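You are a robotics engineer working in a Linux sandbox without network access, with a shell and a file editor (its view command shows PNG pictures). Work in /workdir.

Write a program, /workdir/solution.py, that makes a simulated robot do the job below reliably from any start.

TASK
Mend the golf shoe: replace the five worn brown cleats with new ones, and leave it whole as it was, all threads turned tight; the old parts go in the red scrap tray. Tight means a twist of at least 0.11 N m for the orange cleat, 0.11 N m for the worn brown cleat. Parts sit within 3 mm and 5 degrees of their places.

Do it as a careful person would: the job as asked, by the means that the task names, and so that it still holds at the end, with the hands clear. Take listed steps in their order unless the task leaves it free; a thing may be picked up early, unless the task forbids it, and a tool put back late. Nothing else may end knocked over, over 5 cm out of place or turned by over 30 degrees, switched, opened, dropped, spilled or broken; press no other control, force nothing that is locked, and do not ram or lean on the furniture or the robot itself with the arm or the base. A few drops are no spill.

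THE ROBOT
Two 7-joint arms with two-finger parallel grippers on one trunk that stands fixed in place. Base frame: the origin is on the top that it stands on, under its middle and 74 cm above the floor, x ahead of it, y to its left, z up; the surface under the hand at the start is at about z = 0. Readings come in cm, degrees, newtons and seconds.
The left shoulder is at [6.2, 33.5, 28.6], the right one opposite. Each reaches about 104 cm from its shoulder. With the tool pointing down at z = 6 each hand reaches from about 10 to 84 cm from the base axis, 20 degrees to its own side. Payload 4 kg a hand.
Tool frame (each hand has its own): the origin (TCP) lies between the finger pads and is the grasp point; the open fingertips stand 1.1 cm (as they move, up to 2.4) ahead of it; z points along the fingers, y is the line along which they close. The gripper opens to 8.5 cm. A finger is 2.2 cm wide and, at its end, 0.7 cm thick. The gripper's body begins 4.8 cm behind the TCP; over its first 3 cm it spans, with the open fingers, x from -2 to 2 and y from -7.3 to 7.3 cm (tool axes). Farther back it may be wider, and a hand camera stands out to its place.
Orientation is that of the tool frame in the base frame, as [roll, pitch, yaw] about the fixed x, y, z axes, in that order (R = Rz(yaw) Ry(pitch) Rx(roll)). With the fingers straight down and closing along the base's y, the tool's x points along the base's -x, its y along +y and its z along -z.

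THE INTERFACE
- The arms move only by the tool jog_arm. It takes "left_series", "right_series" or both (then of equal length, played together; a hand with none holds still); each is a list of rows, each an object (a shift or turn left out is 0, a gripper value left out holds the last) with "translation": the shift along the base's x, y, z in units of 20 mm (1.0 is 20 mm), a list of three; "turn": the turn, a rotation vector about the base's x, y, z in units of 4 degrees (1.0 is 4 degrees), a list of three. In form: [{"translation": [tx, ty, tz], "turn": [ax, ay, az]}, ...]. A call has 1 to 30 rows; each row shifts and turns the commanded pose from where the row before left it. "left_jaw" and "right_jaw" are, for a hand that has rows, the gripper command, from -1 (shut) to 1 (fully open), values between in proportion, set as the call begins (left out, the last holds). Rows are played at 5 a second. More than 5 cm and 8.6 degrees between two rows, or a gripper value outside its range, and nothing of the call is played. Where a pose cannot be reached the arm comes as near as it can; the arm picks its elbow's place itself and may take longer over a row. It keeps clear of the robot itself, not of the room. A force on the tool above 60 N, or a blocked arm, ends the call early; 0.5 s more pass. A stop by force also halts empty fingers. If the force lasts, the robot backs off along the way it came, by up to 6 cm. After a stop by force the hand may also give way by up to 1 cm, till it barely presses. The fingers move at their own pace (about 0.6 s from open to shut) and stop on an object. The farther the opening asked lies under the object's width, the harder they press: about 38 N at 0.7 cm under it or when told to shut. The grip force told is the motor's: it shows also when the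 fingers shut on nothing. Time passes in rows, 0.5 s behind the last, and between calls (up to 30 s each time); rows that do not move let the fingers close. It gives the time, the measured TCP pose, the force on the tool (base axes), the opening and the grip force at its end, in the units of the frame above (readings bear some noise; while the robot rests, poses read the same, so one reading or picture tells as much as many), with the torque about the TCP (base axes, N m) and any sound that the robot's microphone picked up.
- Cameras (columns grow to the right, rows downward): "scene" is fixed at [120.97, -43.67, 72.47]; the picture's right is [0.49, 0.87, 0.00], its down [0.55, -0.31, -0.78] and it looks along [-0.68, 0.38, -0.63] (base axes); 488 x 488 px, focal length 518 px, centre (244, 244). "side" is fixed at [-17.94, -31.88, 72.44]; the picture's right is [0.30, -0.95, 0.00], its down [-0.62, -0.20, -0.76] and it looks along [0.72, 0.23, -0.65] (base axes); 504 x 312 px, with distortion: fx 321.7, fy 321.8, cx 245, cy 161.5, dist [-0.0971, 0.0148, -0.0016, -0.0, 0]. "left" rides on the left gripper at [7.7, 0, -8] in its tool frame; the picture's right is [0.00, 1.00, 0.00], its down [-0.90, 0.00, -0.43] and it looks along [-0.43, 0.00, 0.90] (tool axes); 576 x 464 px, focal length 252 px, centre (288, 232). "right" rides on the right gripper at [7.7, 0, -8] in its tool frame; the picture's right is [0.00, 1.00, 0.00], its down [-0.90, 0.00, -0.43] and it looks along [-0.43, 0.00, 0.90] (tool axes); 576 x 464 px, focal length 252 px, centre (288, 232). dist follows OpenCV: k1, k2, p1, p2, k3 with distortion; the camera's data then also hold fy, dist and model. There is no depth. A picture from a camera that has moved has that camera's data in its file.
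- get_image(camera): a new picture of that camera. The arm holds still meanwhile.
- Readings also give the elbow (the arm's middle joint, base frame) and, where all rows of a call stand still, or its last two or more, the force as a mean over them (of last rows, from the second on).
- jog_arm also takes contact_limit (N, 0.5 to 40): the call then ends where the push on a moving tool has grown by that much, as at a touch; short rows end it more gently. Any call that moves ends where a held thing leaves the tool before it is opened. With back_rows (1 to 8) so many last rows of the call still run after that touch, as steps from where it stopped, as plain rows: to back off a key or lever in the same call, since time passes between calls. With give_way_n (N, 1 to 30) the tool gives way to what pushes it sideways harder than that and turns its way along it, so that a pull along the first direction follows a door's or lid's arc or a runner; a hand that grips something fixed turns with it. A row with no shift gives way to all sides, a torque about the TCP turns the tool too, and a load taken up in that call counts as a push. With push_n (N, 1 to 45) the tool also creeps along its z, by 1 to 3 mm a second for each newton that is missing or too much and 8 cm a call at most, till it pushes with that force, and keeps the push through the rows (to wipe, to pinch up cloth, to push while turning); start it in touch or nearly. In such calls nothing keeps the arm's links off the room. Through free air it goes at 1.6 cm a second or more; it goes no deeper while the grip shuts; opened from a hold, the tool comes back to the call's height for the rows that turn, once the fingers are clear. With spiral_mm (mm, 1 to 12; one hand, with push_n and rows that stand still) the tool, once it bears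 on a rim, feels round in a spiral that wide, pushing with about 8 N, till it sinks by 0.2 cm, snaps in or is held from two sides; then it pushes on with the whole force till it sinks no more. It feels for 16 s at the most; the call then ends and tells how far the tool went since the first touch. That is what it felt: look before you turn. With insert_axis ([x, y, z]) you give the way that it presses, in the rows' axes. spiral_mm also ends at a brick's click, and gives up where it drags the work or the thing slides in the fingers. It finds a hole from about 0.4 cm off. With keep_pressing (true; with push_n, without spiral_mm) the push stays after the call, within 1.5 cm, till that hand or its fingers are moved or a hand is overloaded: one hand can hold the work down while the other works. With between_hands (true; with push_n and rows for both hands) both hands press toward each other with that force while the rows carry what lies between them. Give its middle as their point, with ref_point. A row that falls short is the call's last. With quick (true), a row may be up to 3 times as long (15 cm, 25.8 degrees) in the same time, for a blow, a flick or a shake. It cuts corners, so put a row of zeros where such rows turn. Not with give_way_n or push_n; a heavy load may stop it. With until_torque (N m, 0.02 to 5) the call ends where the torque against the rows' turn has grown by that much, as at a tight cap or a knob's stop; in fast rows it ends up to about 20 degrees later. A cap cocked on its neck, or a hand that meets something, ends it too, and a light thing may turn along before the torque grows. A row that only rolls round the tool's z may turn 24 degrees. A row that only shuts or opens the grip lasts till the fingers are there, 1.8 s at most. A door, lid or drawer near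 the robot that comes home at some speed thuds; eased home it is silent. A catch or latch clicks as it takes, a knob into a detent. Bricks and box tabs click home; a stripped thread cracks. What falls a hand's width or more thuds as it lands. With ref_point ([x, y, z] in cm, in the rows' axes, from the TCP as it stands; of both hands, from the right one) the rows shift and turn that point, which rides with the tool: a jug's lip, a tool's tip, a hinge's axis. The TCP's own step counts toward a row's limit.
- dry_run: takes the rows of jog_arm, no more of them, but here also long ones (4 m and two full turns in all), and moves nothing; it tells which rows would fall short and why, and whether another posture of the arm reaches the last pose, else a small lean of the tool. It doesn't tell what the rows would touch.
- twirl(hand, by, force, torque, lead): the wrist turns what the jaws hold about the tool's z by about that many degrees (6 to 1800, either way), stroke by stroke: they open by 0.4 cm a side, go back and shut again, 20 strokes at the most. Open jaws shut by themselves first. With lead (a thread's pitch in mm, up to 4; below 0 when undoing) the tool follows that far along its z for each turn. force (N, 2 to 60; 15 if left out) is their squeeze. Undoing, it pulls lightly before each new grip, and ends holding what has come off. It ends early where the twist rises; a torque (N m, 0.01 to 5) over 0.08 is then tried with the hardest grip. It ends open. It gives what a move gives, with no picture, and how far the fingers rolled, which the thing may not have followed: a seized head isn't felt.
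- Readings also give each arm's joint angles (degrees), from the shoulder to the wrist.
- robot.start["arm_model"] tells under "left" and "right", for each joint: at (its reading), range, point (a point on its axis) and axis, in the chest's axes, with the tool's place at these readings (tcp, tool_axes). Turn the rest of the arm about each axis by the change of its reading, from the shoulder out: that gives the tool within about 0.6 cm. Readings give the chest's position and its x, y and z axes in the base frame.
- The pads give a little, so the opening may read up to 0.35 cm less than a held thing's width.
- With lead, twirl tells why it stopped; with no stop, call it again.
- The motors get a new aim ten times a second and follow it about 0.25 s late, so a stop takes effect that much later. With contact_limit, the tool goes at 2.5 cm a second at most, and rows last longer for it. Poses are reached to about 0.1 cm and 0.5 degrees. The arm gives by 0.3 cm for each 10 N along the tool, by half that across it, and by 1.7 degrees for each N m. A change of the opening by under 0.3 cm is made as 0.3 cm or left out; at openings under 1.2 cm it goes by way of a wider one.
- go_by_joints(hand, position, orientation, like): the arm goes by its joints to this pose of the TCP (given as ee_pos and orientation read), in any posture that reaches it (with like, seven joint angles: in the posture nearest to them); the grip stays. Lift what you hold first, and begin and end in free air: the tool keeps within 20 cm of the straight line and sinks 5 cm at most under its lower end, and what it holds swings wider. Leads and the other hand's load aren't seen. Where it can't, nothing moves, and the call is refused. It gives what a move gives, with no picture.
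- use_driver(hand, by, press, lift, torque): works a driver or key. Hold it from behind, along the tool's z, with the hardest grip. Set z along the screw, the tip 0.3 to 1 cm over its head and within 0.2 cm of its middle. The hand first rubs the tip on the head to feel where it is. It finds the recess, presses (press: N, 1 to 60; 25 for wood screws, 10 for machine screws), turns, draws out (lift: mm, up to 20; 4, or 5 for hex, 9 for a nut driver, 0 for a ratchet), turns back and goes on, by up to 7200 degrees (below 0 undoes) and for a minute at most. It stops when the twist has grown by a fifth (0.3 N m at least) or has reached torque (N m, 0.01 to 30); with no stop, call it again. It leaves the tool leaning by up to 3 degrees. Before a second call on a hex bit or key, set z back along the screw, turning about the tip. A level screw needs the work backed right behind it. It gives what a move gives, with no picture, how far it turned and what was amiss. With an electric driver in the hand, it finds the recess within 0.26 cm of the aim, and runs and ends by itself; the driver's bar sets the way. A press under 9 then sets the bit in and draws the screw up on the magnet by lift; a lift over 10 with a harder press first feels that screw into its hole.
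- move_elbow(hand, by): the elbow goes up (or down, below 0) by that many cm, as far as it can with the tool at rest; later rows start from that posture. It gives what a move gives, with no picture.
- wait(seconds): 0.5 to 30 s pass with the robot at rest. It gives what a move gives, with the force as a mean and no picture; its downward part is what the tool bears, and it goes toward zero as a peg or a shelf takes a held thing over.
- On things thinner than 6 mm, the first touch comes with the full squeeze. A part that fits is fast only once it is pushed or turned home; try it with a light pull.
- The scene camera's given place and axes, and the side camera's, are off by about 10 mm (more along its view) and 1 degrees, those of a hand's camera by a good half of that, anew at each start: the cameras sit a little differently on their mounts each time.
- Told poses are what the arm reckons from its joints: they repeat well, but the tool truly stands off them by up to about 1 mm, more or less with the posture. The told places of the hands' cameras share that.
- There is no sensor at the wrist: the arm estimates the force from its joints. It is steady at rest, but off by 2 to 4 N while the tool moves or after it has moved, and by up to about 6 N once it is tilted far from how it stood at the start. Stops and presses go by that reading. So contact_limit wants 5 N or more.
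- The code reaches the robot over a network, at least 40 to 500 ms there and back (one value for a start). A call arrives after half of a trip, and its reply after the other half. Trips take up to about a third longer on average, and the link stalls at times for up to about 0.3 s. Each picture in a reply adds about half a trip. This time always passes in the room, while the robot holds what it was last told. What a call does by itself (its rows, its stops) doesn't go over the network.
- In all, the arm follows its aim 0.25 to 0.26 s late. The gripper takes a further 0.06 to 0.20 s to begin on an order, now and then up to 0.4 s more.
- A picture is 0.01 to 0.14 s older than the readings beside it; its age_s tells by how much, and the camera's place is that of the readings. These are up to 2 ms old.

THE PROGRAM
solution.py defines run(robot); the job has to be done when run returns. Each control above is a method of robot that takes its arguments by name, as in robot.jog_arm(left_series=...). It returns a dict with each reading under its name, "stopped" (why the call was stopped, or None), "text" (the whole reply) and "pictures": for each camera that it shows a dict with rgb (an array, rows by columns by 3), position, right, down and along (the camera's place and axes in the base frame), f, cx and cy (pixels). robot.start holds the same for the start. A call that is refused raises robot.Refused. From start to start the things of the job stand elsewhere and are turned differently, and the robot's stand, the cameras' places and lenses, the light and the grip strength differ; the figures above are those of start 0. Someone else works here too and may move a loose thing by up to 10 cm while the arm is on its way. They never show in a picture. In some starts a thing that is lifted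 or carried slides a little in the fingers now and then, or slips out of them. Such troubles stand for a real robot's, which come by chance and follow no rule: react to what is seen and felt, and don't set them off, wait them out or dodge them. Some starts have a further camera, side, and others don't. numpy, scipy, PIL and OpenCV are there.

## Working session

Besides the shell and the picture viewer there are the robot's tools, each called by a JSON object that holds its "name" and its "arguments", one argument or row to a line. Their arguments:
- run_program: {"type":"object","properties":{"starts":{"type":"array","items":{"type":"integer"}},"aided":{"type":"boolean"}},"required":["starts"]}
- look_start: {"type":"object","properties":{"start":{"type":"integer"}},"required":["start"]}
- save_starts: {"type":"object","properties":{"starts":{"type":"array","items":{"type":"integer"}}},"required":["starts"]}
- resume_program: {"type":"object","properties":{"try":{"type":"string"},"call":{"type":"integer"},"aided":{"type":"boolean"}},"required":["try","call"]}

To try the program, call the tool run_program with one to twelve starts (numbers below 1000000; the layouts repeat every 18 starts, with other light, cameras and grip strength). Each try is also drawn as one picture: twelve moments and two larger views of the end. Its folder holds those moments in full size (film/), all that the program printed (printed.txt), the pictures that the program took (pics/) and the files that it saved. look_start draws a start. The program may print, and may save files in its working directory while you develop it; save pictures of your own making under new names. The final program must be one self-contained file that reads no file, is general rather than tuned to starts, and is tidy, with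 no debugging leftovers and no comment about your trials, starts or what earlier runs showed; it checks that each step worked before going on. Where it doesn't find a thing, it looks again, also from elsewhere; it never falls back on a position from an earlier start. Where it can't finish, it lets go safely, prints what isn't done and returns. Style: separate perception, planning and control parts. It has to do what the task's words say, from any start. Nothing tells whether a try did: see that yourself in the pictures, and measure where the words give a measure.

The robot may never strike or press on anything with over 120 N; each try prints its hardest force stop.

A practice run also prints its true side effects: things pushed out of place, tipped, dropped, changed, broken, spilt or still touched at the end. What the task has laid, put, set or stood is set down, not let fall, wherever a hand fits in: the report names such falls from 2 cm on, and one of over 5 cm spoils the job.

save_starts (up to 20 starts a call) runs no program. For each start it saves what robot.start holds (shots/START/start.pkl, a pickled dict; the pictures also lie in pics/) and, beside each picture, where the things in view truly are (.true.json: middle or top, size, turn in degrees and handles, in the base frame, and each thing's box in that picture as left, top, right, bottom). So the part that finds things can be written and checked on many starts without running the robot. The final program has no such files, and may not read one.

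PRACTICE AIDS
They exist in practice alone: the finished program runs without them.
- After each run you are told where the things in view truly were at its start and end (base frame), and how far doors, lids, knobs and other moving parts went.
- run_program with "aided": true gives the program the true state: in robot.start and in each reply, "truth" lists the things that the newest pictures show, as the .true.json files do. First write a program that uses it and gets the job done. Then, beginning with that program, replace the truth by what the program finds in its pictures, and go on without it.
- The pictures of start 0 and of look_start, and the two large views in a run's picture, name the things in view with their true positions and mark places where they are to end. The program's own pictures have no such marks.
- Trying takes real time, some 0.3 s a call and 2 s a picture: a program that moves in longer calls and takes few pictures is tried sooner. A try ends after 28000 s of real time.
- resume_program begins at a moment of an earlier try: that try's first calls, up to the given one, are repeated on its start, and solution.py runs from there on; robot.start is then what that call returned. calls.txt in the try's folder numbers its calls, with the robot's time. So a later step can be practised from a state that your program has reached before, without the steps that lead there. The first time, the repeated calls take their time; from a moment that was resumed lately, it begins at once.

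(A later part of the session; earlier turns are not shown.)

```bash
cd /workdir && cat dev/p3_*.py dev/p4_*.py
```

```text
# ---- Cleats: found by drawing them and comparing the drawing with the pictures --------

@functools.lru_cache(None)
def cleat_parts(kind):
    """The stem, the disc, the hub and the six legs, as convex sets of points."""
    leg = np.vstack([corners((inner, outer), (-half, half), [z]) for z, inner, outer, half in
                     (LEG if kind == NEW else LEG[:2] + LEG[1:2])])
    body = [np.vstack([ring(radius, z, 18) for radius, z in part]) for part in BODY]
    return body + [leg @ turn_z(60 * k).T for k in range(6)]


class Patch:
    """The part of a view around a cleat, in two layers: its legs' colour and its whole shape."""
    SIZE, HALF, FINE = 56, 2.3, 3

    def __init__(self, view, centre, kind, solids=()):
        self.view, self.kind = view, kind
        self.frame = Pose(centre, look_along(centre - view.camera.p))
        line = ((np.arange(self.SIZE) + 0.5) / self.SIZE * 2 - 1) * self.HALF
        x, y = np.meshgrid(line, line)
        points = self.frame(np.dstack([x, y, np.zeros_like(x)]))
        colour = lambda name: view.sample(view.colour(name), points)
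        self.weight = view.sample(view.free, points) * ramp(np.hypot(x, y), self.HALF, self.HALF - 0.4)
        self.shown = cv2.erode(np.float32(in_sight(solids, view.camera.p, points, 0.4)), np.ones((3, 3)))
        if kind == NEW:
            self.layers = np.dstack([colour("orange"), np.minimum(colour("orange") + colour("black"), 1)])
            dark_ground = cv2.dilate(np.float32(colour("black") > 0.5) * (np.hypot(x, y) > 1.9), np.ones((15, 15)))
            self.weights = np.dstack([self.weight, 0.7 * self.weight * (1 - dark_ground)])
        else:
            self.layers, self.weights = colour("brown")[..., None], self.weight[..., None]
        self.layers = self.soften(self.layers)
        self.points, self.eye = points, self.frame.local(view.camera.p)

    @staticmethod
    def soften(layers, blur=0.8):
        return cv2.GaussianBlur(np.float32(layers), (0, 0), blur).reshape(layers.shape)

    def draw(self, pose):
        parts = [self.frame.local(pose(part)) for part in cleat_parts(self.kind)]
        crown = sorted(range(2, 9), key=lambda i: -parts[i][:, 2].mean())
        order = [0, 1] + crown if pose.local(self.view.camera.p)[2] > LEG[0][0] else crown + [1, 0]
        size = self.SIZE * self.FINE
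        canvas = np.zeros((size, size, 2), np.uint8)
        for i in order:
            flat = parts[i][:, :2] / (1 - parts[i][:, 2:] / self.eye[2])
            outline = cv2.convexHull(np.int32(((flat / self.HALF + 1) * size / 2 - 0.5) * 16))
            cv2.fillConvexPoly(canvas, outline, (255 if i > 2 else 0, 255), shift=4)
        drawing = cv2.resize(canvas, (self.SIZE, self.SIZE), interpolation=cv2.INTER_AREA) / np.float32(255)
        drawing = self.soften(drawing if self.kind == NEW else drawing[..., 1:])
        return np.maximum(drawing * self.shown[..., None], np.minimum(drawing, self.layers))

    def misfit(self, pose):
        return ((self.draw(pose) - self.layers) * self.weights).ravel()

    def match(self, pose):
        """1 if the cleat is seen just there, 0 if nothing like it is."""
        drawn, seen = self.draw(pose) * self.weights, self.layers * self.weights
        return float((2 * (drawn * seen).sum((0, 1)) / (1 + (drawn ** 2 + seen ** 2).sum((0, 1)))).min())

    def middle(self):
        """The middle of what has the cleat's colours, and its area in square cm."""
        mass = (self.layers * self.weights).max(-1)
        return (mass[..., None] * self.points).sum((0, 1)) / max(mass.sum(), 1e-6), mass.mean() * 4 * self.HALF ** 2


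def look_along(direction):
    """Axes whose z is the direction."""
    z = unit(direction)
    x = unit(np.cross(z, np.eye(3)[np.argmin(abs(z))]))
    return np.column_stack([x, np.cross(z, x), z])


def fit_cleat(patches, guess, leeway=(1, 1, 1, 30, 30), axes=np.eye(3), rounds=10):
    """Moves the guess till it fits; the leeway is for shifts along the axes and turns about their x and y."""
    steps = np.array([0.04, 0.04, 0.04, 2.0, 2.0, 2.0])
    stiffness = 1.5 * steps / np.r_[leeway, 100]

    def pose_of(x):
        d = x * steps
        return Pose(guess.p + axes @ d[:3], turn_about(axes @ (d[3], d[4], 0)) @ guess.R @ turn_z(d[5]))

    def residuals(x):
        return np.concatenate([patch.misfit(pose_of(x)) for patch in patches] + [x * stiffness])

    x, now = np.zeros(6), residuals(np.zeros(6))
    for _ in range(rounds):
        slopes = np.column_stack([(residuals(x + e) - residuals(x - e)) / 2 for e in np.eye(6)])
        step = np.linalg.solve(slopes.T @ slopes + 0.01 * np.eye(6), -slopes.T @ now)
        tried = min(((x + k * step, residuals(x + k * step)) for k in (0.5, 1, 2)), key=lambda t: t[1] @ t[1])
        if tried[1] @ tried[1] > 0.997 * (now @ now):
            break
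        x, now = tried
    return pose_of(x), float(now @ now)


def squared_misfit(patches, pose):
    return sum(np.sum(patch.misfit(pose) ** 2) for patch in patches)


def best_fit(patches, guesses, keep=2, **options):
    """Fits the most promising guesses; gives the best pose and its worst match."""
    promising = sorted(guesses, key=lambda g: squared_misfit(patches, g))[:keep]
    pose, _ = min((fit_cleat(patches, g, **options) for g in promising), key=lambda fit: fit[1])
    return pose, min(patch.match(pose) for patch in patches)


def spins(centre, axis):
    return [Pose(centre, look_along(axis) @ turn_z(spin)) for spin in (0, 15, 30, 45)]


def centred_patch(view, centre, kind, solids=()):
    """A patch whose middle has been moved across the line of sight onto the cleat's colours."""
    patch = Patch(view, centre, kind, solids)
    for _ in range(3):
        middle, area = patch.middle()
        if area < 0.3:
            break
        patch = Patch(view, middle, kind, solids)
    return patch


def triangulate(patches):
    """The point nearest to the patches' lines of sight."""
    flatten = [np.eye(3) - np.outer(p.frame.axis, p.frame.axis) + 1e-3 * np.eye(3) for p in patches]
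    return np.linalg.solve(sum(flatten), sum(f @ p.frame.p for f, p in zip(flatten, patches)))


def find_cleat(views, near, kind, solids):
    """The pose of a loose cleat, however it lies, from views from different sides; and its match."""
    centre = triangulate([centred_patch(view, near, kind) for view in views])
    axes = [UP, -UP] + [turn_z(bearing) @ turn_about([0, lean, 0]) @ UP
                        for lean in (27, 58, 90, 125, 155) for bearing in range(0, 360, 30)]
    patches = [Patch(view, centre, kind, solids) for view in views]
    guesses = [min(spins(centre, axis), key=lambda g: squared_misfit(patches, g)) for axis in axes]
    pose, _ = best_fit(patches, guesses, 10)
    patches = [Patch(view, pose.p, kind, solids) for view in views]
    pose, match = best_fit(patches, [pose])
    plumb = UP * np.sign(pose.axis[2])
    lean = angle_between(pose.axis, plumb)
    if lean < 22:
        level, level_match = best_fit(patches, spins(pose.p, plumb), 1, leeway=(1, 1, 1, 0.01, 0.01))
        if lean < 10 or squared_misfit(patches, level) < 1.3 * squared_misfit(patches, pose):
            return level, level_match
    return pose, match


def find_again(view, cleat, kind, solids=(), rise=0.03):
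    """A cleat that lies as before, at about the same height and place; and its match."""
    guesses = [g for d in np.r_[ring(0.4, 0, 6), np.zeros((1, 3))] for g in spins(cleat.p + d, cleat.axis)]
    return best_fit([Patch(view, cleat.p, kind, solids)], guesses, leeway=(1, 1, rise, 2, 2))


def spot_cleats(view, kind, low, high, z, step=0.25):
    """Places at height z, between two corners, where the view shows something like a cleat."""
    x, y = np.meshgrid(np.arange(low[0], high[0], step), np.arange(low[1], high[1], step))
    points = np.dstack([x, y, np.full_like(x, z)])
    u, v = np.meshgrid(*[np.arange(-10, 11) * step] * 2)
    disc, rim = np.hypot(u, v) < 1.2, abs(np.hypot(u, v) - 2.15) < 0.3
    mean = lambda layer, part: cv2.filter2D(layer, -1, np.float32(part / part.sum()))
    colour = lambda name: view.sample(view.colour(name) * view.free, points)
    if kind == WORN:
        brown, ground = colour("brown"), np.minimum(colour("blue") + colour("red") + colour("white"), 1)
        score = mean(brown, disc) - mean(brown, rim) - 3 * mean(colour("orange"), disc) - 0.15
        score *= mean(ground, rim) > 0.7
    else:
        orange, dark = colour("orange"), colour("black") * (1 - colour("brown"))
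        sides = [mean(dark, rim & (u * dx + v * dy > 1.5)) for dx, dy, _ in ring(1, 0, 8)]
        lone = mean(dark + orange, disc) - np.max(sides, axis=0) - 0.25
        score = np.maximum(1.6 * (mean(orange, disc) - mean(orange, rim)), lone * (mean(view.sample(view.free, points), rim) > 0.99))
    score = cv2.GaussianBlur(np.float32(score), (0, 0), 1.5)
    peaks = (score > 0.22) & (score >= cv2.dilate(score, np.uint8(np.hypot(u, v) < 2.1)))
    return [p for p in points[peaks] if is_plain(view, p)]


def is_plain(view, point):
    """Whether the view is near and steep enough to show a cleat at the point."""
    return view.scale(point) > 3.5 and angle_between(view.camera.p - point, UP) < 65


def socket_state(views, socket):
    """What a socket holds, or None if no view shows it."""
    points, amounts = socket + np.r_[ring(0.85, 0.5, 18), ring(1.0, 0.5, 18)], []
    for view in views:
        if view.sample(view.free, points).mean() > 0.7:
            amounts.append([view.sample(view.colour(name), points).mean() for name in ("orange", "brown", "white")])
    return (NEW, WORN, EMPTY)[int(np.argmax(np.mean(amounts, axis=0) * (1.5, 1, 1)))] if amounts else None


def calibrate(views, shoe):
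    """Finds the camera's mount and the shoe's pose from the cleats on the sole; gives that pose and the misfit."""
    mount, seats = views[0].mount, np.c_[SOCKETS, np.full(len(SOCKETS), SOLE_HEIGHT + HEAD_HALF)]
    sightings = []
    for view, seat in itertools.product(views, seats):
        centre = shoe(seat)
        if view.sample(view.free, centre + ring(1.5, 0)).min() > 0.5 and angle_between(view.camera.p - centre, UP) < 62:
            patch = max((centred_patch(view, centre, kind) for kind in (NEW, WORN)),
                        key=lambda p: (p.layers[..., 0] * p.weight).sum())
            across = look_along(patch.frame.axis)
            pose, match = best_fit([patch], spins(patch.frame.p, UP), 1, leeway=(1, 1, 0.02, 0.3, 0.3), axes=across)
            if match > 0.85:
                sightings.append((view, seat, view.project(pose.p)))
    if len(sightings) < 10:
        raise Trouble("too few cleats seen on the sole")

    def pixel_errors(x):
        correction, sole = Pose(x[:3], turn_about(x[3:6])), Pose.flat(*x[6:])
        return np.array([view.project(sole(seat), view.told @ correction) - pixel for view, seat, pixel in sightings])

    def residuals(x):
        return np.r_[pixel_errors(x).ravel() / 0.5, x[:3] / 0.6, x[3:6] / 0.7, x[9] / 0.1]

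    first = np.r_[mount.error, shoe.p[:2], shoe.yaw, 0]
    x = least_squares(residuals, least_squares(residuals, first).x, loss="soft_l1").x
    mount.error, mount.known = x[:6], True
    for view in views:
        view.update()
    return Pose.flat(*x[6:]), float(np.median(np.linalg.norm(pixel_errors(x), axis=1)))


# ======================================================================================
# Planning
# ======================================================================================

def shoe_solids(shoe):
    outline = np.array(SOLE_OUTLINE)
    level = lambda scale, shift, z: np.c_[outline * scale + (shift, 0), np.full(len(outline), z)]
    body = np.r_[level(1, 0, SOLE_HEIGHT - 0.1), level(1, 0, 9.0), level((0.72, 0.88), -3.8, 5.5)]
    return [Solid(shoe(body), 0.1),
            Solid(shoe(corners((-13, 3.8), (-4.3, 4.3), (0, 7))), 0.1),
            Solid(shoe(corners((-13, 5.5), (-5.6, 5.6), (-1, 0.3)))),
            Solid(shoe(corners((-19.5, -13), (-2.4, 2.4), (0, 10.4))), 0.2)]


def leaflet_solids(leaflet):
    across = (-LEAFLET_WIDTH / 2, LEAFLET_WIDTH / 2)
    return [Solid(leaflet(np.r_[corners(across, (0, LEAFLET_FOOT), [0]),
                                corners(across, (LEAFLET_LEAN, LEAFLET_LEAN + 1), [LEAFLET_HEIGHT])]), 0.8)]


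def holder_solids(holder):
    x, y = np.array(HOLDER_SIZE[:2]) / 2 + 0.1
    return [Solid(holder(corners((-x, x), (-y, y), (0, HOLDER_SIZE[2]))))]


def tray_solids(tray):
    x, y = np.array(TRAY_SIZE[:2]) / 2 + 0.1
    wall, high = TRAY_WALL + 0.2, (0, TRAY_SIZE[2])
    walls = [corners((s * x, s * (x - wall)), (-y, y), high) for s in (-1, 1)]
    walls += [corners((-x, x), (s * y, s * (y - wall)), high) for s in (-1, 1)]
    return [Solid(tray(points)) for points in walls + [corners((-x, x), (-y, y), (0, TRAY_FLOOR))]]


def robot_solids(shoulders):
    column = lambda radius, top: np.r_[ring(radius, 0), ring(radius, top)]
    return ([Solid(column(4.9, 11)), Solid(column(3.6, 90))]
            + [Solid(column(5.5, 34) + (x, y, 0)) for x, y, _ in shoulders])


def cleat_solid(centre, margin=0.1):
    return Solid(np.r_[ring(CLEAT_RADIUS, -0.9), ring(CLEAT_RADIUS, HEAD_HALF)] + centre, margin)


@functools.lru_cache(None)
def hand_cloud(gap, loaded):
    """Points all over the hand, and how much room each of them wants."""
    clouds, wants = [], []
    for index, part in enumerate(hand_parts(gap)):
        finger = index in (0, 1, 3, 4)
        spacing, points = 0.55 if finger else 1.4, []
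        for a, b, c in part[ConvexHull(part).simplices]:
            n = int(max(np.linalg.norm([a - b, b - c, c - a], axis=1)) / spacing) + 1
            points += [(i * a + j * b + (n - i - j) * c) / n for i in range(n + 1) for j in range(n + 1 - i)]
        points = np.r_[part, points]
        _, first = np.unique(np.round(points / spacing), axis=0, return_index=True)
        clouds.append(points[np.union1d(first, np.arange(len(part)))])
        wants.append(np.full(len(clouds[-1]), 0.1 if finger else 0.4))
    if loaded:
        clouds.append(np.r_[ring(CLEAT_RADIUS, FINGER_TIP + 0.2), [(0, 0, FINGER_TIP + 0.7)]])
        wants.append(np.zeros(len(clouds[-1])))
    return np.vstack(clouds), np.concatenate(wants)


def tool_axes(heading, tilt=0.0):
    """Fingers down, the camera looking toward the heading; a positive tilt lifts the camera."""
    return turn_z(heading) @ turn_about([0, tilt, 0]) @ np.diag([-1.0, 1.0, -1.0])


def swing_and_heading(axes):
    """Splits the tool's axes into a lean from the vertical and a heading."""
    lean = turn_between(-UP, axes[:, 2])
    return rotation_vector(lean), azimuth(-(lean.T @ axes)[:, 0])


def straight(a, b, shift=1.0, turn=5.0):
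    """Poses from a (left out) to b, at most so far apart."""
    rotvec = rotation_vector(b.R @ a.R.T)
    n = max(int(np.ceil(max(np.linalg.norm(b.p - a.p) / shift, np.linalg.norm(rotvec) / turn))), 1)
    return [Pose(a.p + (b.p - a.p) * k / n, turn_about(rotvec * k / n) @ a.R) for k in range(1, n + 1)]


def about(pose, centre, rotvec, rise=0.0):
    """Poses that turn about a centre, rising evenly."""
    n = int(np.ceil(np.linalg.norm(rotvec) / 8))
    turns = [turn_about(np.asarray(rotvec, float) * k / n) for k in range(1, n + 1)]
    return [Pose(centre + R @ (pose.p - centre) + UP * rise * (k + 1) / n, R @ pose.R) for k, R in enumerate(turns)]


class Reach:
    """What an arm with its elbow up can reach."""
    NEAR, FAR = 26.0, 72.6

    def __init__(self, shoulder):
        self.shoulder = shoulder

    def wrist(self, pose):
        return pose.p - WRIST_BACK * pose.axis

    def elbow(self, pose):
        span = self.wrist(pose) - self.shoulder
        length, way = np.linalg.norm(span), unit(span)
        along = min((length ** 2 + UPPER_ARM ** 2 - FOREARM ** 2) / (2 * length), UPPER_ARM)
        return self.shoulder + along * way + np.sqrt(UPPER_ARM ** 2 - along ** 2) * unit(UP - way[2] * way)

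    def wrist_angles(self, pose):
        """The last three joints: the forearm's twist, the wrist's bend and the hand's roll."""
        forearm = unit(self.wrist(pose) - self.elbow(pose))
        across = unit(np.cross(UP, self.wrist(pose) - self.shoulder))
        hinge = pose.R.T @ np.cross(pose.axis, forearm)
        return (azimuth((pose.axis @ np.cross(across, forearm), pose.axis @ across)),
                angle_between(forearm, pose.axis), azimuth((hinge[1], -hinge[0])))

    def roll(self, pose):
        """How far the heading is from that with the camera on the far side."""
        return wrap(swing_and_heading(pose.R)[1] - azimuth(self.wrist(pose) - self.shoulder) - 180)

    def heading(self, point, roll=0.0):
        """The heading at which an upright tool over the point has this roll."""
        return azimuth(point - self.shoulder) + 180 + roll

    def slack(self, pose):
        """Roughly how many cm are left to the nearest limit, or to a straight wrist."""
        span = self.wrist(pose) - self.shoulder
        length, (twist, bend, roll) = np.linalg.norm(span), self.wrist_angles(pose)
        return min(self.FAR - length, length - self.NEAR, np.hypot(*span[:2]) - 12, (115 - abs(azimuth(span))) / 3,
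                   (110 - bend) / 3, (bend - 10) / 3, (110 - abs(twist)) / 10, (145 - abs(roll)) / 8)

    def within(self, pose):
        """The pose, shifted level if that is needed to bring it into reach."""
        span = self.wrist(pose) - self.shoulder
        length = np.clip(np.linalg.norm(span), self.NEAR, self.FAR)
        stretch = np.sqrt(max(length ** 2 - span[2] ** 2, 1)) / np.hypot(*span[:2])
        return pose.shifted((stretch - 1) * span * (1, 1, 0))

    def sweep(self, a, b):
        """Poses from a (left out) to b, round the shoulder and never through the last joint's stop."""
        def describe(pose):
            span = pose.p - self.shoulder
            return np.r_[np.hypot(*span[:2]), azimuth(span), pose.p[2], swing_and_heading(pose.R)[0], self.roll(pose)]

        first, change = describe(a), describe(b) - describe(a)
        turn = np.linalg.norm(change[3:6]) + abs(change[6] + change[1])
        n = int(max(np.linalg.norm(change[:3]) / 1.5, turn / 5)) + 1
        poses = []
        for k in range(1, n):
            radius, bearing, z, *swing, roll = first + change * k / n
            p, lean = self.shoulder * (1, 1, 0) + turn_z(bearing) @ (radius, 0, z), turn_about(swing)
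            poses.append(self.within(Pose(p, lean @ tool_axes(self.heading(p + WRIST_BACK * lean[:, 2], roll)))))
        return poses + [b]


class Space:
    """Tells how much room a hand has among the solids."""
    AMPLE = 3.0

    def __init__(self, reach, solids, gap=WORK_GAP, loaded=False, ground=0.0):
        self.reach, self.solids, self.gap, self.ground = reach, solids, gap, ground
        self.cloud, self.wants = hand_cloud(round(gap, 1), loaded)

    def room(self, pose):
        """The room to the ground, and to everything else."""
        wrist, elbow = self.reach.wrist(pose), self.reach.elbow(pose)
        arm = wrist + np.outer(np.linspace(0, 0.8, 7), elbow - wrist)
        points, wants = np.r_[pose(self.cloud), arm], np.r_[self.wants, np.full(len(arm), 5.6)]
        near = [s for s in self.solids if np.linalg.norm(s.middle - pose.p) < s.radius + 50]
        return ((points[:, 2] - wants).min() - self.ground,
                min([(s.distance(points) - wants).min() for s in near] + [self.AMPLE]))

    def clearance(self, pose):
        return min(self.room(pose))

    def exits(self, pose, height):
        """Ways from a pose up to a height: straight up, or first backing off along the tool."""
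        if pose.p[2] >= height:
            return [[pose]]
        ways = []
        for back in (0, 6, 14) if pose.axis[2] > -0.99 else (0,):
            corner = pose.shifted(-back * pose.axis)
            top = corner.shifted(UP * max(height - corner.p[2], 0))
            ways.append([pose] + [self.reach.within(p) for p in straight(pose, corner) + straight(corner, top)])
        floor = min(self.clearance(pose), 0.3) - 0.1
        return [way for way in ways if all(self.clearance(p) >= floor for p in way)][:1]

    def routes(self, start, goal):
        """Clear ways from start to goal, the lowest first; those that strain the wrist come last."""
        strained, ease = [], min(self.reach.slack(start), self.reach.slack(goal), 0) - 1
        for height in (-np.inf, 6, 11, 19, 24, 32, 40):
            for out, back in itertools.product(self.exits(start, height), self.exits(goal, height)):
                between = self.reach.sweep(out[-1], back[-1])
                floor = min(self.clearance(out[-1]), self.clearance(back[-1]), 1.2) - 0.05
                if (floor > 0.4 or len(between) < 5 or height >= 32) and all(self.clearance(p) >= floor for p in between):
                    route = out[1:] + between + back[-2::-1]
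                    if all(self.reach.slack(p) > ease for p in route):
                        yield route
                    else:
                        strained.append(route)
        yield from reversed(strained)

    def viewpoints(self, target, distance, now, others=(), steepness=0.6):
        """Poses from which the camera sees the target, the best first; others are earlier eyes."""
        rated = []
        for heading, tilt, stretch in itertools.product(range(0, 360, 20), (-35, -20, -5, 17.5, 35, 50, 65), (1, 1.3, 1.6)):
            axes = tool_axes(heading, tilt)
            sight = axes @ SIGHT
            pose = Pose(target - stretch * distance * sight - axes @ CAMERA_PLACE, axes)
            slack = self.reach.slack(pose)
            if slack > 0:
                apart = min((angle_between(sight, target - eye) for eye in others), default=90)
                effort = 0.12 * abs(self.reach.roll(pose) - self.reach.roll(now)) + 0.06 * abs(self.reach.roll(pose))
                rated.append((steepness * angle_between(sight, -UP) + 4 * max(38 - apart, 0)
                              + 4 * max(5 - slack, 0) + 120 * (stretch - 1) + effort, pose))
        partly_hidden = []
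        for _, pose in sorted(rated, key=lambda item: item[0]):
            shown = self.share_in_sight(pose, target)
            if shown >= 0.5 and self.clearance(pose) > 1.0:
                if shown == 1:
                    yield pose
                else:
                    partly_hidden.append(pose)
        yield from partly_hidden

    def share_in_sight(self, pose, target):
        """How much of a cleat at the target the camera would see."""
        return in_sight(self.solids, pose(CAMERA_PLACE), target + ring(1.2, 0.3, 6)).mean()
```

```bash
cd /workdir && cat dev/p5_*.py dev/p6_*.py dev/dbg.py
```

```text
# ---- What stands where ----------------------------------------------------------------

@dataclass(eq=False)
class Sighting:
    """A loose cleat: where it was seen, from how far, and how often taking it has failed."""
    kind: str
    p: np.ndarray
    distance: float
    failures: int = 0


class Layout:
    """What is known of the things on the table."""
    MOVABLE = {"leaflet": (LEAFLET, leaflet_solids), "holder": (HOLDER, holder_solids), "tray": (TRAY, tray_solids)}
    TABLE = ((-10, -85), (115, 85))

    def __init__(self, shoulders):
        self.shoulders, self.robot = np.array(shoulders), robot_solids(shoulders)
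        self.shoe, self.shoe_solids = None, []
        self.places, self.place_solids = {}, {}
        self.sockets = [None] * len(SOCKETS)
        self.loose, self.overviews = [], []
        self.watched = set()  # the kinds of loose cleats that each picture is searched for
        self.ground = LEAFLET_HEIGHT + 0.5  # the hands stay above this till the table is surveyed

    def set_shoe(self, pose):
        self.shoe, self.shoe_solids = pose, shoe_solids(pose)

    def set_place(self, name, pose):
        self.places[name], self.place_solids[name] = pose, self.MOVABLE[name][1](pose)

    def socket(self, index):
        return self.shoe((*SOCKETS[index], SOLE_HEIGHT))

    def socket_under(self, cleat):
        """The index of the socket that a cleat stands in, if it does."""
        return next((i for i in range(len(SOCKETS)) if cleat.axis[2] > 0.97
                     and np.linalg.norm((cleat.p - self.socket(i) - 0.6 * UP) * (2, 2, 1)) < 0.7), None)

    def furniture(self, *but):
        return self.robot + self.shoe_solids + [s for name, solids in self.place_solids.items()
                                                if name not in but for s in solids]

    def solids(self, but=None):
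        """Everything, but for a cleat at the given point."""
        centres = [s.p for s in self.loose] + [self.socket(i) + UP * HEAD_HALF
                                               for i, kind in enumerate(self.sockets) if kind in (NEW, WORN)]
        return self.furniture() + [cleat_solid(c) for c in centres if but is None or np.linalg.norm(c - but) > 1.5]

    def is_over(self, name, size, point, margin=0.0):
        return name in self.places and (abs(self.places[name].local(point)[:2]) < np.array(size[:2]) / 2 - margin).all()

    def in_tray(self, point):
        return point[2] < SOLE_HEIGHT / 2 and self.is_over("tray", TRAY_SIZE, point, TRAY_WALL)

    def scrapped(self):
        return [s for s in self.loose if s.kind == WORN and self.in_tray(s.p)]

    def strays(self, kind):
        """The loose cleats that are still to be taken."""
        return [s for s in self.loose if s.kind == kind and s.failures < 4 and s not in self.scrapped()]

    def is_bare(self, point, radius):
        """Whether there is table, and nothing else, around the point."""
        around = point * (1, 1, 0) + np.r_[ring(radius, 0), ring(radius / 2, 0)]
        return (min(solid.distance(point * (1, 1, 0) + UP) for solid in self.solids()) > radius
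                and evidence(self.overviews, "blue", around, self.furniture())[0].min() > 0.1)

    def settled(self, cleat, sight):
        """The cleat, moved along a line of sight onto what it rests on, if that is near."""
        floors = [TRAY_FLOOR if self.in_tray(cleat.p) else 0.0, SOLE_HEIGHT]
        if self.is_over("holder", HOLDER_SIZE, cleat.p):
            floors += [HOLDER_SIZE[2], HOLDER_SIZE[2] - STEM_LENGTH]
        rise = min((self.shoe.p[2] + floor + resting_height(cleat.axis) - cleat.p[2] for floor in floors), key=abs)
        return cleat.shifted(sight * rise / sight[2]) if abs(rise) < 0.6 else cleat

    def notice(self, view, held=()):
        """Takes in what a view shows; held are the solids of what is in the fingers."""
        for name in list(self.places):
            self.follow_place(view, name, held)
        screens = self.furniture("holder", "tray") + list(held)
        for kind in self.watched:
            self.update_loose(view, kind, self.cleats_in(view, kind, screens), self.furniture() + list(held))

    def agreement(self, view, name, held=(), pose=None):
        return agreement([view], self.MOVABLE[name][0], pose or self.places[name], self.furniture(name) + list(held))

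    def follow_place(self, view, name, held=(), doubt=0.6):
        """Finds a thing anew if the view shows that it has been moved."""
        share, fit = self.agreement(view, name, held)
        if share > 0.4 and fit < doubt:
            before = self.places[name]
            pose, _ = locate([view], self.MOVABLE[name][0], before.p, 11, self.furniture(name) + list(held))
            share, better = self.agreement(view, name, held, pose)
            if share > 0.5 and better > max(0.65, fit + 0.15):
                for sighting in self.scrapped() if name == "tray" else ():
                    sighting.p = sighting.p + pose.p - before.p
                self.set_place(name, pose)

    def cleats_in(self, view, kind, screens):
        eye, found = view.camera.p, []
        for point in spot_cleats(view, kind, *self.TABLE, 0.9):
            raised = point + (eye - point) * (HOLDER_SIZE[2] - 0.2) / (eye[2] - point[2])
            point = raised if self.is_over("holder", HOLDER_SIZE, raised, 0.7) else point
            taken = kind == NEW and any(np.linalg.norm((s.p - point)[:2]) < 1.8 for s in self.scrapped())
            in_range = np.linalg.norm((self.shoulders - point)[:, :2], axis=1).min() < 105
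            if in_range and not taken and in_sight(screens, eye, point + ring(0.6, 0, 4)).sum() > 2:
                found.append(point)
        seated = [self.socket(i) for i, held in enumerate(self.sockets) if held != EMPTY]
        for point in spot_cleats(view, kind, self.shoe.p - 18, self.shoe.p + 18, SOLE_HEIGHT + 0.6):
            on_sole = cv2.pointPolygonTest(np.float32(SOLE_OUTLINE), tuple(self.shoe.local(point)[:2]), True) > 0.3
            if (on_sole and in_sight(screens, eye, point + ring(1.0, 0, 4)).all()
                    and all(np.linalg.norm((point - s)[:2]) > 1.9 for s in seated)):
                found.append(point)
        return found

    def update_loose(self, view, kind, points, screens):
        unseen = [s for s in self.loose if s.kind == kind]
        for point in points:
            distance = np.linalg.norm(point - view.camera.p)
            twin = min(unseen, key=lambda s: np.linalg.norm(s.p - point), default=None)
            if twin is None or np.linalg.norm(twin.p - point) > 2.4:
                self.loose.append(Sighting(kind, point, distance))
                continue
            unseen.remove(twin)
            if distance < 1.3 * twin.distance:
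                twin.p, twin.distance = point, distance
        for s in unseen:
            near_enough = np.linalg.norm(s.p - view.camera.p) < max(1.1 * s.distance, 32)
            if near_enough and is_plain(view, s.p) and view.sees(s.p + ring(2.0, 0.2), screens).min() > 0.9:
                self.loose.remove(s)

    def forget(self, point):
        self.loose = [s for s in self.loose if np.linalg.norm(s.p - point) > 1.9]

    def remember(self, kind, point, failures=0):
        self.forget(point)
        self.loose.append(Sighting(kind, point, 15.0, failures))
        return self.loose[-1]

    def doubt(self, index):
        """Takes a socket's cleat for a loose one, so that it is examined anew."""
        kind, self.sockets[index] = self.sockets[index], EMPTY
        self.watched.add(kind)
        self.remember(kind, self.socket(index) + 0.6 * UP)


# ---- Grasps: a cleat is held by its rim; its angle in the hand is 0 if the stem points ahead

LOW_TILT, HIGH_TILT = -40.0, 63.0
GRASP_TILTS = (-40, -30, -20, -10, 0, 10, 20, 30, 37, 45, 52, 58, 63)
APPROACH, LIFT = 4.5, 0.8
GOOD_HOLD = 0.35  # how far inside the pads' edges a cleat's origin should be
STROKE = 150.0


def angle_in_hand(axis):
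    return azimuth((-axis[2], axis[0]))


def is_square(held):
    """Whether a cleat that is held so can be screwed in."""
    return angle_between(held.axis, -UP) < 6 and abs(held.p[0]) < 0.7 and -0.05 < FINGER_TIP - held.p[2] < 0.65


def resting_height(axis):
    """How far a cleat's origin is above its lowest point."""
    level = np.hypot(*axis[:2])
    return max(CLEAT_RADIUS * level + HEAD_HALF * abs(axis[2]), STEM_RADIUS * level + (HEAD_HALF + STEM_LENGTH) * axis[2])


def way_to_rest(angle):
    """The most upright lean at which a cleat held at this angle can rest, and the tool's tilt for it."""
    return next((lean, wrap(angle - lean)) for lean in (0, -90, 90, 180)
                if LOW_TILT - 4 <= wrap(angle - lean) <= HIGH_TILT + 4)


def next_tilt(lean):
    """The tilt of the grasp by which a cleat at rest at this lean comes nearer to upright."""
    return {0: 0.0, 90: HIGH_TILT - 90}.get(lean, HIGH_TILT)


def pad_point(tilt, room, angle=None):
    """Where on the pads to take a cleat that has this much room under it, and how well it is held there.

    Given the angle in the hand, the fingers also leave room for setting it down later.
    """
    x, depth = np.meshgrid(np.arange(-0.9, 0.91, 0.05), np.arange(-0.1, 0.71, 0.05))

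    def drop(tilt):
        return (FINGER_HALF_WIDTH + np.sign(tilt) * x) * abs(np.sin(np.radians(tilt))) + depth * np.cos(np.radians(tilt))

    hold = np.minimum(np.minimum(FINGER_HALF_WIDTH - abs(x), depth), GOOD_HOLD)
    merit = hold - 0.05 * abs(x) - 0.02 * depth - 10 * np.maximum(drop(tilt) - room, 0)
    if angle is not None:
        lean, later = way_to_rest(angle)
        merit -= 0.6 * np.maximum(drop(later) - resting_height(turn_about([0, lean, 0]) @ UP) + 0.12, 0)
    best = np.unravel_index(np.argmax(merit), merit.shape)
    return np.array([x[best], 0, FINGER_TIP - depth[best]]), float(merit[best])


def grasp_way(grasp):
    """The poses from where the approach begins to the grasp, and those of lifting and leaving."""
    before, lifted = grasp.shifted(-APPROACH * grasp.axis), grasp.shifted(LIFT * UP)
    return [before] + straight(before, grasp, 1.5), [lifted] + straight(lifted, before.shifted(LIFT * UP), 1.5)


def plan_grasps(space, cleat, kind, least_room):
    """Tool poses that take the cleat, the best first."""
    level = np.cross(cleat.axis, UP) if abs(cleat.axis[2]) < 0.999 else (0, 1, 0)
    rated = []
    for bearing in range(0, 360, 10):
        y = turn_about(bearing * cleat.axis) @ unit(level)
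        if abs(y[2]) > 0.45:
            continue
        steepest = unit(-UP + y[2] * y)
        plumb = np.column_stack([np.cross(y, steepest), y, steepest])
        aligned = -angle_in_hand(plumb.T @ cleat.axis)
        for tilt in GRASP_TILTS + ((aligned,) if 1 < abs(aligned) and LOW_TILT < aligned < HIGH_TILT else ()):
            axes = turn_about(tilt * y) @ plumb
            slack = space.reach.slack(Pose(cleat.p - (FINGER_TIP - GOOD_HOLD) * axes[:, 2], axes))
            if slack < 0.3:
                continue
            angle = angle_in_hand(axes.T @ cleat.axis) if kind == NEW else None
            regrips = 0 if angle is None or abs(angle) < 4 else 1 + abs(way_to_rest(angle)[0]) // 90
            for spare in (0.2, 0.42, 0.65):
                point, hold = pad_point(tilt, resting_height(cleat.axis) - spare - abs(y[2]) * (space.gap / 2 + 0.75), angle)
                grasp = Pose(cleat.p - axes @ point, axes)
                ground, room = space.room(grasp)
                if hold > -0.02 and ground > 0 and room > least_room:
                    rated.append((100 * regrips + 0.5 * abs(tilt) + 450 * max(0.25 - hold, 0) + 60 * (GOOD_HOLD - hold)
                                  + 30 * max(1.2 - room, 0) + 4 * max(5 - slack, 0) + 100 * abs(y[2])
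                                  + 60 * (1 - space.share_in_sight(grasp, cleat.p)), grasp))
                    break
    for _, grasp in sorted(rated, key=lambda item: item[0]):
        poses = sum(grasp_way(grasp), [])
        if all(space.clearance(p) > min(least_room, 0) and space.reach.slack(p) > -0.5 for p in poses):
            yield grasp


@dataclass
class Regrip:
    """Setting a held cleat down and taking it anew: the two tool poses, and the cleat at rest."""
    release: Pose
    grasp: Pose
    cleat: Pose

    def swing(self):
        """The way of the open fingers from one pose to the other, on both sides of the cleat all along."""
        rotvec = rotation_vector(self.grasp.R @ self.release.R.T)
        first, last = self.release.local(self.cleat.p), self.grasp.local(self.cleat.p)
        poses = []
        for share in np.linspace(0, 1, int(np.linalg.norm(rotvec) / 6) + 2):
            axes = turn_about(share * rotvec) @ self.release.R
            pose = Pose(self.cleat.p - axes @ (first + share * (last - first)), axes)
            tips = pose(corners((-FINGER_HALF_WIDTH, FINGER_HALF_WIDTH), [0], [FINGER_TIP]))
            poses.append(pose.shifted(UP * max(0.45 - tips[:, 2].min(), 0)))
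        return poses


def regrip_at(place, heading, held):
    """The regrip at a place on the table that brings a held cleat nearer to stem ahead."""
    lean, tilt = way_to_rest(angle_in_hand(held.axis))
    height = resting_height(turn_about([0, lean, 0]) @ UP)
    point, _ = pad_point(next_tilt(lean), height - 0.2, wrap(next_tilt(lean) + lean))
    spot, first, second = place + UP * height, tool_axes(heading, tilt), tool_axes(heading, next_tilt(lean))
    return Regrip(Pose(spot - first @ held.p, first), Pose(spot - second @ point, second), Pose(spot, first @ held.R))


def plan_staging(space, layout, held, now, taker=None):
    """Bare places, with headings, for a regrip, the best first; taker is another arm that must reach them."""
    reach, rated = space.reach, []
    for radius, bearing in itertools.product(range(34, 82, 4), range(-96, 97, 6)):
        place = reach.shoulder * (1, 1, 0) + turn_z(bearing) @ (radius, 0, layout.shoe.p[2])
        if taker and taker.slack(Pose(place + 3 * UP, tool_axes(taker.heading(place)))) < 2:
            continue
        if np.linalg.norm(place - layout.shoe.p) > 50 or not layout.is_bare(place, 5.5):
            continue
        for roll in range(-100, 101, 20):
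            plan = regrip_at(place, reach.heading(place, roll), held)
            slack = min(reach.slack(p) for p in [plan.release] + straight(plan.release, plan.grasp, 10, 30))
            if slack > 0.5:
                rated.append((0.5 * np.linalg.norm(place - now.p) + 0.3 * np.linalg.norm(place - layout.shoe.p)
                              + 0.1 * abs(reach.roll(plan.release) - reach.roll(now)) + 6 * max(5 - slack, 0),
                              place, reach.heading(place, roll), plan))
    for _, place, heading, plan in sorted(rated, key=lambda item: item[0]):
        if all(space.room(p)[1] > 1.5 for p in plan.swing()[::2] + [plan.grasp]):
            yield place, heading


def plan_scrapping(space, layout, held):
    """Tool poses that set a held cleat on the tray's floor, clear of those in it; the best first."""
    tray, rated = layout.places["tray"], []
    others = [s.p for s in layout.loose if layout.in_tray(s.p)]
    for x, y, heading, tilt in itertools.product((-4.2, -2.1, 0, 2.1, 4.2), (-2.4, 0, 2.4), range(0, 360, 30),
                                                 (0, -12, 12, 24, 36)):
        axes = tool_axes(tray.yaw + heading, tilt)
        spot = tray((x, y, TRAY_FLOOR + max(resting_height(axes @ held.axis), 1.0)))
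        pose = Pose(spot - axes @ held.p, axes)
        slack = space.reach.slack(pose)
        if slack > 0.3:
            apart = min((np.linalg.norm((p - spot)[:2]) for p in others), default=9)
            rated.append((abs(tilt) + 3 * max(4 - slack, 0) + 25 * max(3.8 - apart, 0) - np.hypot(x, y), pose))
    for least_room in (0.3, -0.3):
        for _, pose in sorted(rated, key=lambda item: item[0]):
            if all(space.clearance(pose.shifted(UP * z)) > least_room for z in (0.5, 2, 4)):
                yield pose


def plan_stroke(space, socket, angle):
    """The tool's axes at the beginning of a stroke by this angle over a socket."""
    def ease(middle):
        poses = [Pose(socket + UP * (FINGER_TIP + 1.5), tool_axes(space.reach.heading(socket, middle + angle * share)))
                 for share in np.linspace(-0.5, 0.5, 7)]
        return min(min(space.reach.slack(p), 10 * space.clearance(p), 2) for p in poses)

    return tool_axes(space.reach.heading(socket, max((0, -25, 25, -50, 50), key=ease) - angle / 2))


# ======================================================================================
# Control
# ======================================================================================

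def shoulder_of(start, side):
    first, second = np.array(start["arm_model"][side]["point"][:2])
    return np.array(start["chest position"]) + np.r_[first[:2], second[2]] @ np.array(start["chest axes"])


def thinned(start, poses, shift, turn):
    """As few poses as follow the way closely with steps of at most this size."""
    way = [start]
    for pose in poses:
        way += straight(way[-1], pose, shift, turn)
    kept, first = [], 0
    for i in range(1, len(way) - 1):
        chord = way[i + 1].p - way[first].p
        length = max(np.linalg.norm(chord), 1e-6)
        bulge = max(np.linalg.norm(np.cross(p.p - way[first].p, chord)) / length for p in way[first + 1:i + 1])
        doubles_back = (way[i + 1].p - way[i].p) @ (way[i].p - way[first].p) < -1e-4
        if (length > shift or bulge > 0.1 or doubles_back
                or np.linalg.norm(rotation_vector(way[i + 1].R @ way[first].R.T)) > turn):
            kept.append(way[i])
            first = i
    return kept + [way[-1]]


def rows_between(poses):
    return [{"translation": ((b.p - a.p) / 2).tolist(), "turn": (rotation_vector(b.R @ a.R.T) / 4).tolist()}
            for a, b in zip(poses, poses[1:])]


class Arm:
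    """One arm: its readings, its moves and its camera."""
    MAX_ROWS = 30

    def __init__(self, robot, side):
        self.robot, self.side = robot, side
        self.reach = Reach(shoulder_of(robot.start, side))
        self.note(robot.start)
        self.mount = Mount(told_pose(robot.start["pictures"][side]).inverse() @ self.pose)

    def note(self, reply):
        reading = lambda name: np.array(reply[f"{self.side}_{name}"], float)
        axes = Rotation.from_euler("xyz", reading("orientation"), degrees=True).as_matrix()
        self.pose = Pose(reading("ee_pos"), axes)
        self.force, self.moment, self.gap = reading("force"), reading("moment"), float(reading("finger_gap"))
        self.elbow, self.joints = reading("elbow"), reading("joint angles")
        return reply["stopped"]

    def jog(self, rows, **options):
        """Plays the rows; tells why they were stopped, if they were."""
        for i in range(0, len(rows), self.MAX_ROWS):
            stopped = self.note(self.robot.jog_arm(**{f"{self.side}_series": rows[i:i + self.MAX_ROWS]}, **options))
            if stopped:
                return stopped
        return None

    def follow(self, poses, step=1.0, turn=8.2, **options):
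        return self.jog(rows_between([self.pose] + thinned(self.pose, poses, step, turn)) + [{}], **options)

    def shift(self, by, step=0.5, **options):
        return self.follow([self.pose.shifted(by)], step, **options)

    def twist(self, centre, angle, rise=0.0, **options):
        return self.follow(about(self.pose, centre, angle * UP, rise), **options)

    def feel_toward(self, pose, step, sure=0.3):
        """Moves gently till it touches something; a touch more than sure short of the pose is tried again."""
        for _ in range(3):
            before = self.pose.p
            if (not self.follow([pose], step, contact_limit=6) or np.linalg.norm(pose.p - self.pose.p) < sure
                    or np.linalg.norm(self.pose.p - before) < 0.25):
                break
        return float(np.linalg.norm(pose.p - self.pose.p))

    def can_follow(self, poses):
        picks = np.unique(np.linspace(0, len(poses) - 1, self.MAX_ROWS).round().astype(int))
        rows = rows_between([self.pose] + [poses[i] for i in picks])
        try:
            return "every row is in reach" in self.robot.dry_run(**{f"{self.side}_series": rows})["text"]
        except self.robot.Refused:
            return False

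    def is_at(self, pose, shift=0.6, turn=3.0):
        return (np.linalg.norm(pose.p - self.pose.p) < shift
                and np.linalg.norm(rotation_vector(pose.R @ self.pose.R.T)) < turn)

    def raise_elbow(self):
        sag = self.reach.elbow(self.pose)[2] - self.elbow[2]
        if sag > 3:
            with contextlib.suppress(self.robot.Refused):
                self.note(self.robot.move_elbow(hand=self.side, by=float(min(sag, 20))))

    def is_wound_up(self):
        return abs(self.joints[2]) > 110 or abs(self.joints[4]) > 115 or self.joints[5] < 0 or abs(self.joints[6]) > 165

    def unwind(self, pose):
        """Goes to a pose in free air by the joints, into a plain posture with the elbow up."""
        bearing = azimuth(pose.p - self.reach.shoulder)
        like = [bearing if self.side == "right" else -bearing, 20, 0, 90, 0, 70, 0]
        angles = Rotation.from_matrix(pose.R).as_euler("xyz", degrees=True)
        with contextlib.suppress(self.robot.Refused):
            self.note(self.robot.go_by_joints(hand=self.side, position=pose.p.tolist(),
                                              orientation=angles.tolist(), like=like))

    def set_gap(self, gap):
        self.jog([{}] * 3, **{f"{self.side}_jaw": 2 * gap / FULL_GAP - 1})

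    def picture(self):
        view = View(self.robot.get_image(camera=self.side)["pictures"][self.side], self.mount, self.gap)
        self.pose = view.tool
        return view


# ---- debugging hooks (not in the final file)
import time as _time, pickle as _pickle
np.set_printoptions(precision=2, suppress=True, linewidth=220)
_LOG = open('debug.txt', 'w'); _T0 = _time.time(); _DEPTH = [0]; _STATE = {}
def _fmt(x):
    if isinstance(x, Pose): return f'<{x.p} ax{x.axis} y{x.yaw:.0f}>'
    if isinstance(x, Sighting): return f'S({x.kind} {x.p} f{x.failures})'
    if isinstance(x, float): return f'{x:.2f}'
    if isinstance(x, tuple): return '(' + ' '.join(_fmt(y) for y in x) + ')'
    if isinstance(x, (np.ndarray, int, str, bool, np.bool_, type(None))): return str(x)
    return '.'
def _log(*a):
    print(f"{_STATE.get('n', 0):4d} {_STATE.get('t', 0):5.0f}s " + '  ' * _DEPTH[0] + ' '.join(str(x) for x in a), file=_LOG, flush=True)
def _trace(owner, name, enter=True):
    f = getattr(owner, name) if owner else globals()[name]
    def g(*a, **k):
        args = ' '.join(_fmt(x) for x in a if _fmt(x) != '.')
        if enter: _log('>', name, args)
        _DEPTH[0] += 1; t = _time.process_time()
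        try: r = f(*a, **k)
        except Exception as e:
            _DEPTH[0] -= 1; _log('!', name, repr(e)[:150]); raise
        _DEPTH[0] -= 1
        if not enter or r is not None: _log('<', name, '' if enter else args, '->', _fmt(r), f'[{_time.process_time() - t:.1f}]')
        return r
    setattr(owner, name, g) if owner else globals().__setitem__(name, g)
for _n in 'park recover study_sole examine pick take set_down lay_down put_aside regrip scrap unscrew start_thread seat_stem is_tight tighten back_off'.split(): _trace(Hand, _n)
for _n in 'comes_away turn_on spin aim'.split(): _trace(Hand, _n, False)
for _n in 'survey search fetch audit leave'.split(): _trace(Job, _n)
for _n in 'find_cleat find_again calibrate'.split(): _trace(None, _n, False)
_trace(Layout, 'set_place', False); _trace(Arm, 'unwind')
_feel = Arm.feel_toward
def _f(self, pose, *a):
    r = _feel(self, pose, *a); _log('feel', pose.p, 'short %.2f' % r, 'F', self.force); return r
Arm.feel_toward = _f
_travel = Hand.travel
def _t(self, goal):
    t = _time.process_time(); r = _travel(self, goal)
    if not r or self.arm.is_wound_up(): _log('travel', self.arm.side, _fmt(goal), r, self.arm.pose.p, self.arm.joints)
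    return r
Hand.travel = _t
_PICS = []
class _Spy:
    def __init__(self, robot): self._r = robot; self.start = robot.start; self.Refused = robot.Refused
    def __getattr__(self, name):
        f = getattr(self._r, name)
        def g(**k):
            r = f(**k); _STATE['n'] = _STATE.get('n', 0) + 1
            if 't' in r: _STATE['t'] = r['t']
            if r.get('stopped'): _log('stopped:', r['stopped'][:110])
            if name == 'dry_run' and 'every row' not in r['text']: _log('dry:', r['text'][:170])
            if name == 'get_image':
                _STATE['truth'] = r.get('truth')
                job = _STATE['job']; h = job.hand or job.main
                near = sorted([t for t in r.get('truth') or [] if 'centre' in t and 'cleat' in t['name']], key=lambda t: np.linalg.norm(t['centre'] - h.arm.pose.p))[:1]
                _log('pic', len(_PICS), h.arm.pose.p, 'gap', h.arm.gap, [(t['name'][:4], t['centre'], t['yaw'], t['tilt']) for t in near])
                p = dict(r['pictures'][k['camera']]); p['rgb'] = cv2.imencode('.png', p['rgb'])[1]
                _PICS.append((p, k['camera'], h.arm.gap, h.arm.mount.tool.p, h.arm.mount.tool.R, h.arm.mount.error, r.get('truth'), _STATE['n']))
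            return r
        return g
_init = Job.__init__
def _i(self, robot): _init(self, robot); _STATE['job'] = self
Job.__init__ = _i
_run = run
def run(robot):
    try: _run(_Spy(robot))
    finally:
        L = _STATE['job'].layout
        _log('loose', [_fmt(s) for s in L.loose])
        _pickle.dump((_PICS, L.shoe and (L.shoe.p, L.shoe.yaw), {k: (v.p, v.yaw) for k, v in L.places.items()}), open('pics.pkl', 'wb'))
        print(f"calls {_STATE['n']} pics {len(_PICS)} sim {_STATE['t']:.0f}s real {_time.time() - _T0:.0f}s cpu {_time.process_time():.0f}s")
```

```bash
cd /workdir && grep -n "^.*! \|slipped\|search\|> fetch\|find_cleat\|loose" runs/015_start11/debug.txt | cut -c1-220 | tail -90
```

```text
61:  85   177s > fetch new
65:  92   190s     < find_cleat [54.5   5.25  0.9 ] new -> (<[54.48  5.27  1.04] ax[-0. -0.  1.] y128> 0.95) [0.8]
119: 165   337s ! scrap Trouble('the cleat has slipped out of the fingers')
124: 173   346s > fetch worn
125: 173   346s   > search worn
130: 186   361s   < search  -> True [2.8]
131: 186   361s > fetch new
137: 186   361s   ! examine Trouble('the cleat could not be made out where it was seen')
138: 186   361s ! fetch Trouble('the cleat could not be made out where it was seen')
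141: 187   361s > fetch new
147: 187   361s   ! examine Trouble('the cleat could not be made out where it was seen')
148: 187   361s ! fetch Trouble('the cleat could not be made out where it was seen')
151: 188   361s > fetch new
157: 188   361s   ! examine Trouble('the cleat could not be made out where it was seen')
158: 188   361s ! fetch Trouble('the cleat could not be made out where it was seen')
161: 189   361s > fetch new
167: 189   361s   ! examine Trouble('the cleat could not be made out where it was seen')
168: 189   361s ! fetch Trouble('the cleat could not be made out where it was seen')
171: 190   361s > fetch new
177: 190   361s   ! examine Trouble('the cleat could not be made out where it was seen')
178: 190   361s ! fetch Trouble('the cleat could not be made out where it was seen')
181: 191   361s > fetch new
187: 191   361s   ! examine Trouble('the cleat could not be made out where it was seen')
188: 191   361s ! fetch Trouble('the cleat could not be made out where it was seen')
191: 192   361s > fetch new
197: 192   361s   ! examine Trouble('the cleat could not be made out where it was seen')
198: 192   361s ! fetch Trouble('the cleat could not be made out where it was seen')
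201: 193   361s > fetch new
207: 193   361s   ! examine Trouble('the cleat could not be made out where it was seen')
208: 193   361s ! fetch Trouble('the cleat could not be made out where it was seen')
211: 194   361s > fetch new
217: 194   361s   ! examine Trouble('the cleat could not be made out where it was seen')
218: 194   361s ! fetch Trouble('the cleat could not be made out where it was seen')
221: 195   361s > fetch new
227: 195   361s   ! examine Trouble('the cleat could not be made out where it was seen')
228: 195   361s ! fetch Trouble('the cleat could not be made out where it was seen')
231: 196   361s > fetch new
246: 223   454s     < find_cleat [19.5  0.5  0.9] new -> (<[19.27  0.77 -0.13] ax[ 0.21  0.33 -0.92] y-138> 0.39) [0.5]
248: 226   461s     < find_cleat [19.5  0.5  0.9] new -> (<[19.61  0.46 -0.24] ax[ 0.17  0.41 -0.9 ] y-140> 0.26) [0.8]
249: 226   461s   ! examine Trouble('the cleat could not be made out where it was seen')
250: 226   461s ! fetch Trouble('the cleat could not be made out where it was seen')
253: 227   461s > fetch new
257: 234   480s     < find_cleat [65.75  3.    0.9 ] new -> (<[65.68  3.11  1.  ] ax[ 0. -0.  1.] y85> 0.96) [0.7]
277: 252   514s > fetch new
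282: 260   531s     < find_cleat [45.75 10.    0.9 ] new -> (<[45.71 10.06  0.91] ax[0. 0. 1.] y97> 0.92) [0.9]
330: 327   674s > fetch new
335: 336   696s     < find_cleat [85.75  8.25  0.9 ] new -> (<[85.69  8.27  0.97] ax[-0.  0.  1.] y141> 0.97) [0.7]
355: 356   740s > fetch new
360: 365   758s     < find_cleat [ 42.25 -17.     0.9 ] new -> (<[ 42.14 -17.08   0.98] ax[0. 0. 1.] y89> 0.95) [0.7]
416: 444   918s > fetch new
421: 454   942s     < find_cleat [94.25  4.    0.9 ] new -> (<[94.09  4.09  1.03] ax[-0. -0.  1.] y103> 0.97) [0.7]
441: 475   990s > fetch new
446: 484  1008s     < find_cleat [ 52.75 -18.75   0.9 ] new -> (<[ 52.69 -18.91   0.91] ax[0. 0. 1.] y100> 0.95) [0.7]
494: 550  1146s > fetch new
499: 560  1168s     < find_cleat [96.75 -4.25  0.9 ] new -> (<[96.7  -4.34  0.95] ax[0. 0. 1.] y90> 0.96) [0.5]
505: 569  1189s     < find_cleat [96.5  -4.25  0.9 ] new -> (<[96.46 -4.2   0.91] ax[-0.  0.  1.] y90> 0.96) [0.7]
570: 645  1328s loose ['S(worn [20.5  -1.25  0.9 ] f0)', 'S(worn [31.25  0.25  0.9 ] f0)', 'S(new [19.5  0.5  0.9] f3)', 'S(worn [26.98 -3.64  1.51] f0)', 'S(worn [20.71 -5.79  1.52] f0)', 'S(worn [25.1  -0.97  1.49] f0)
```

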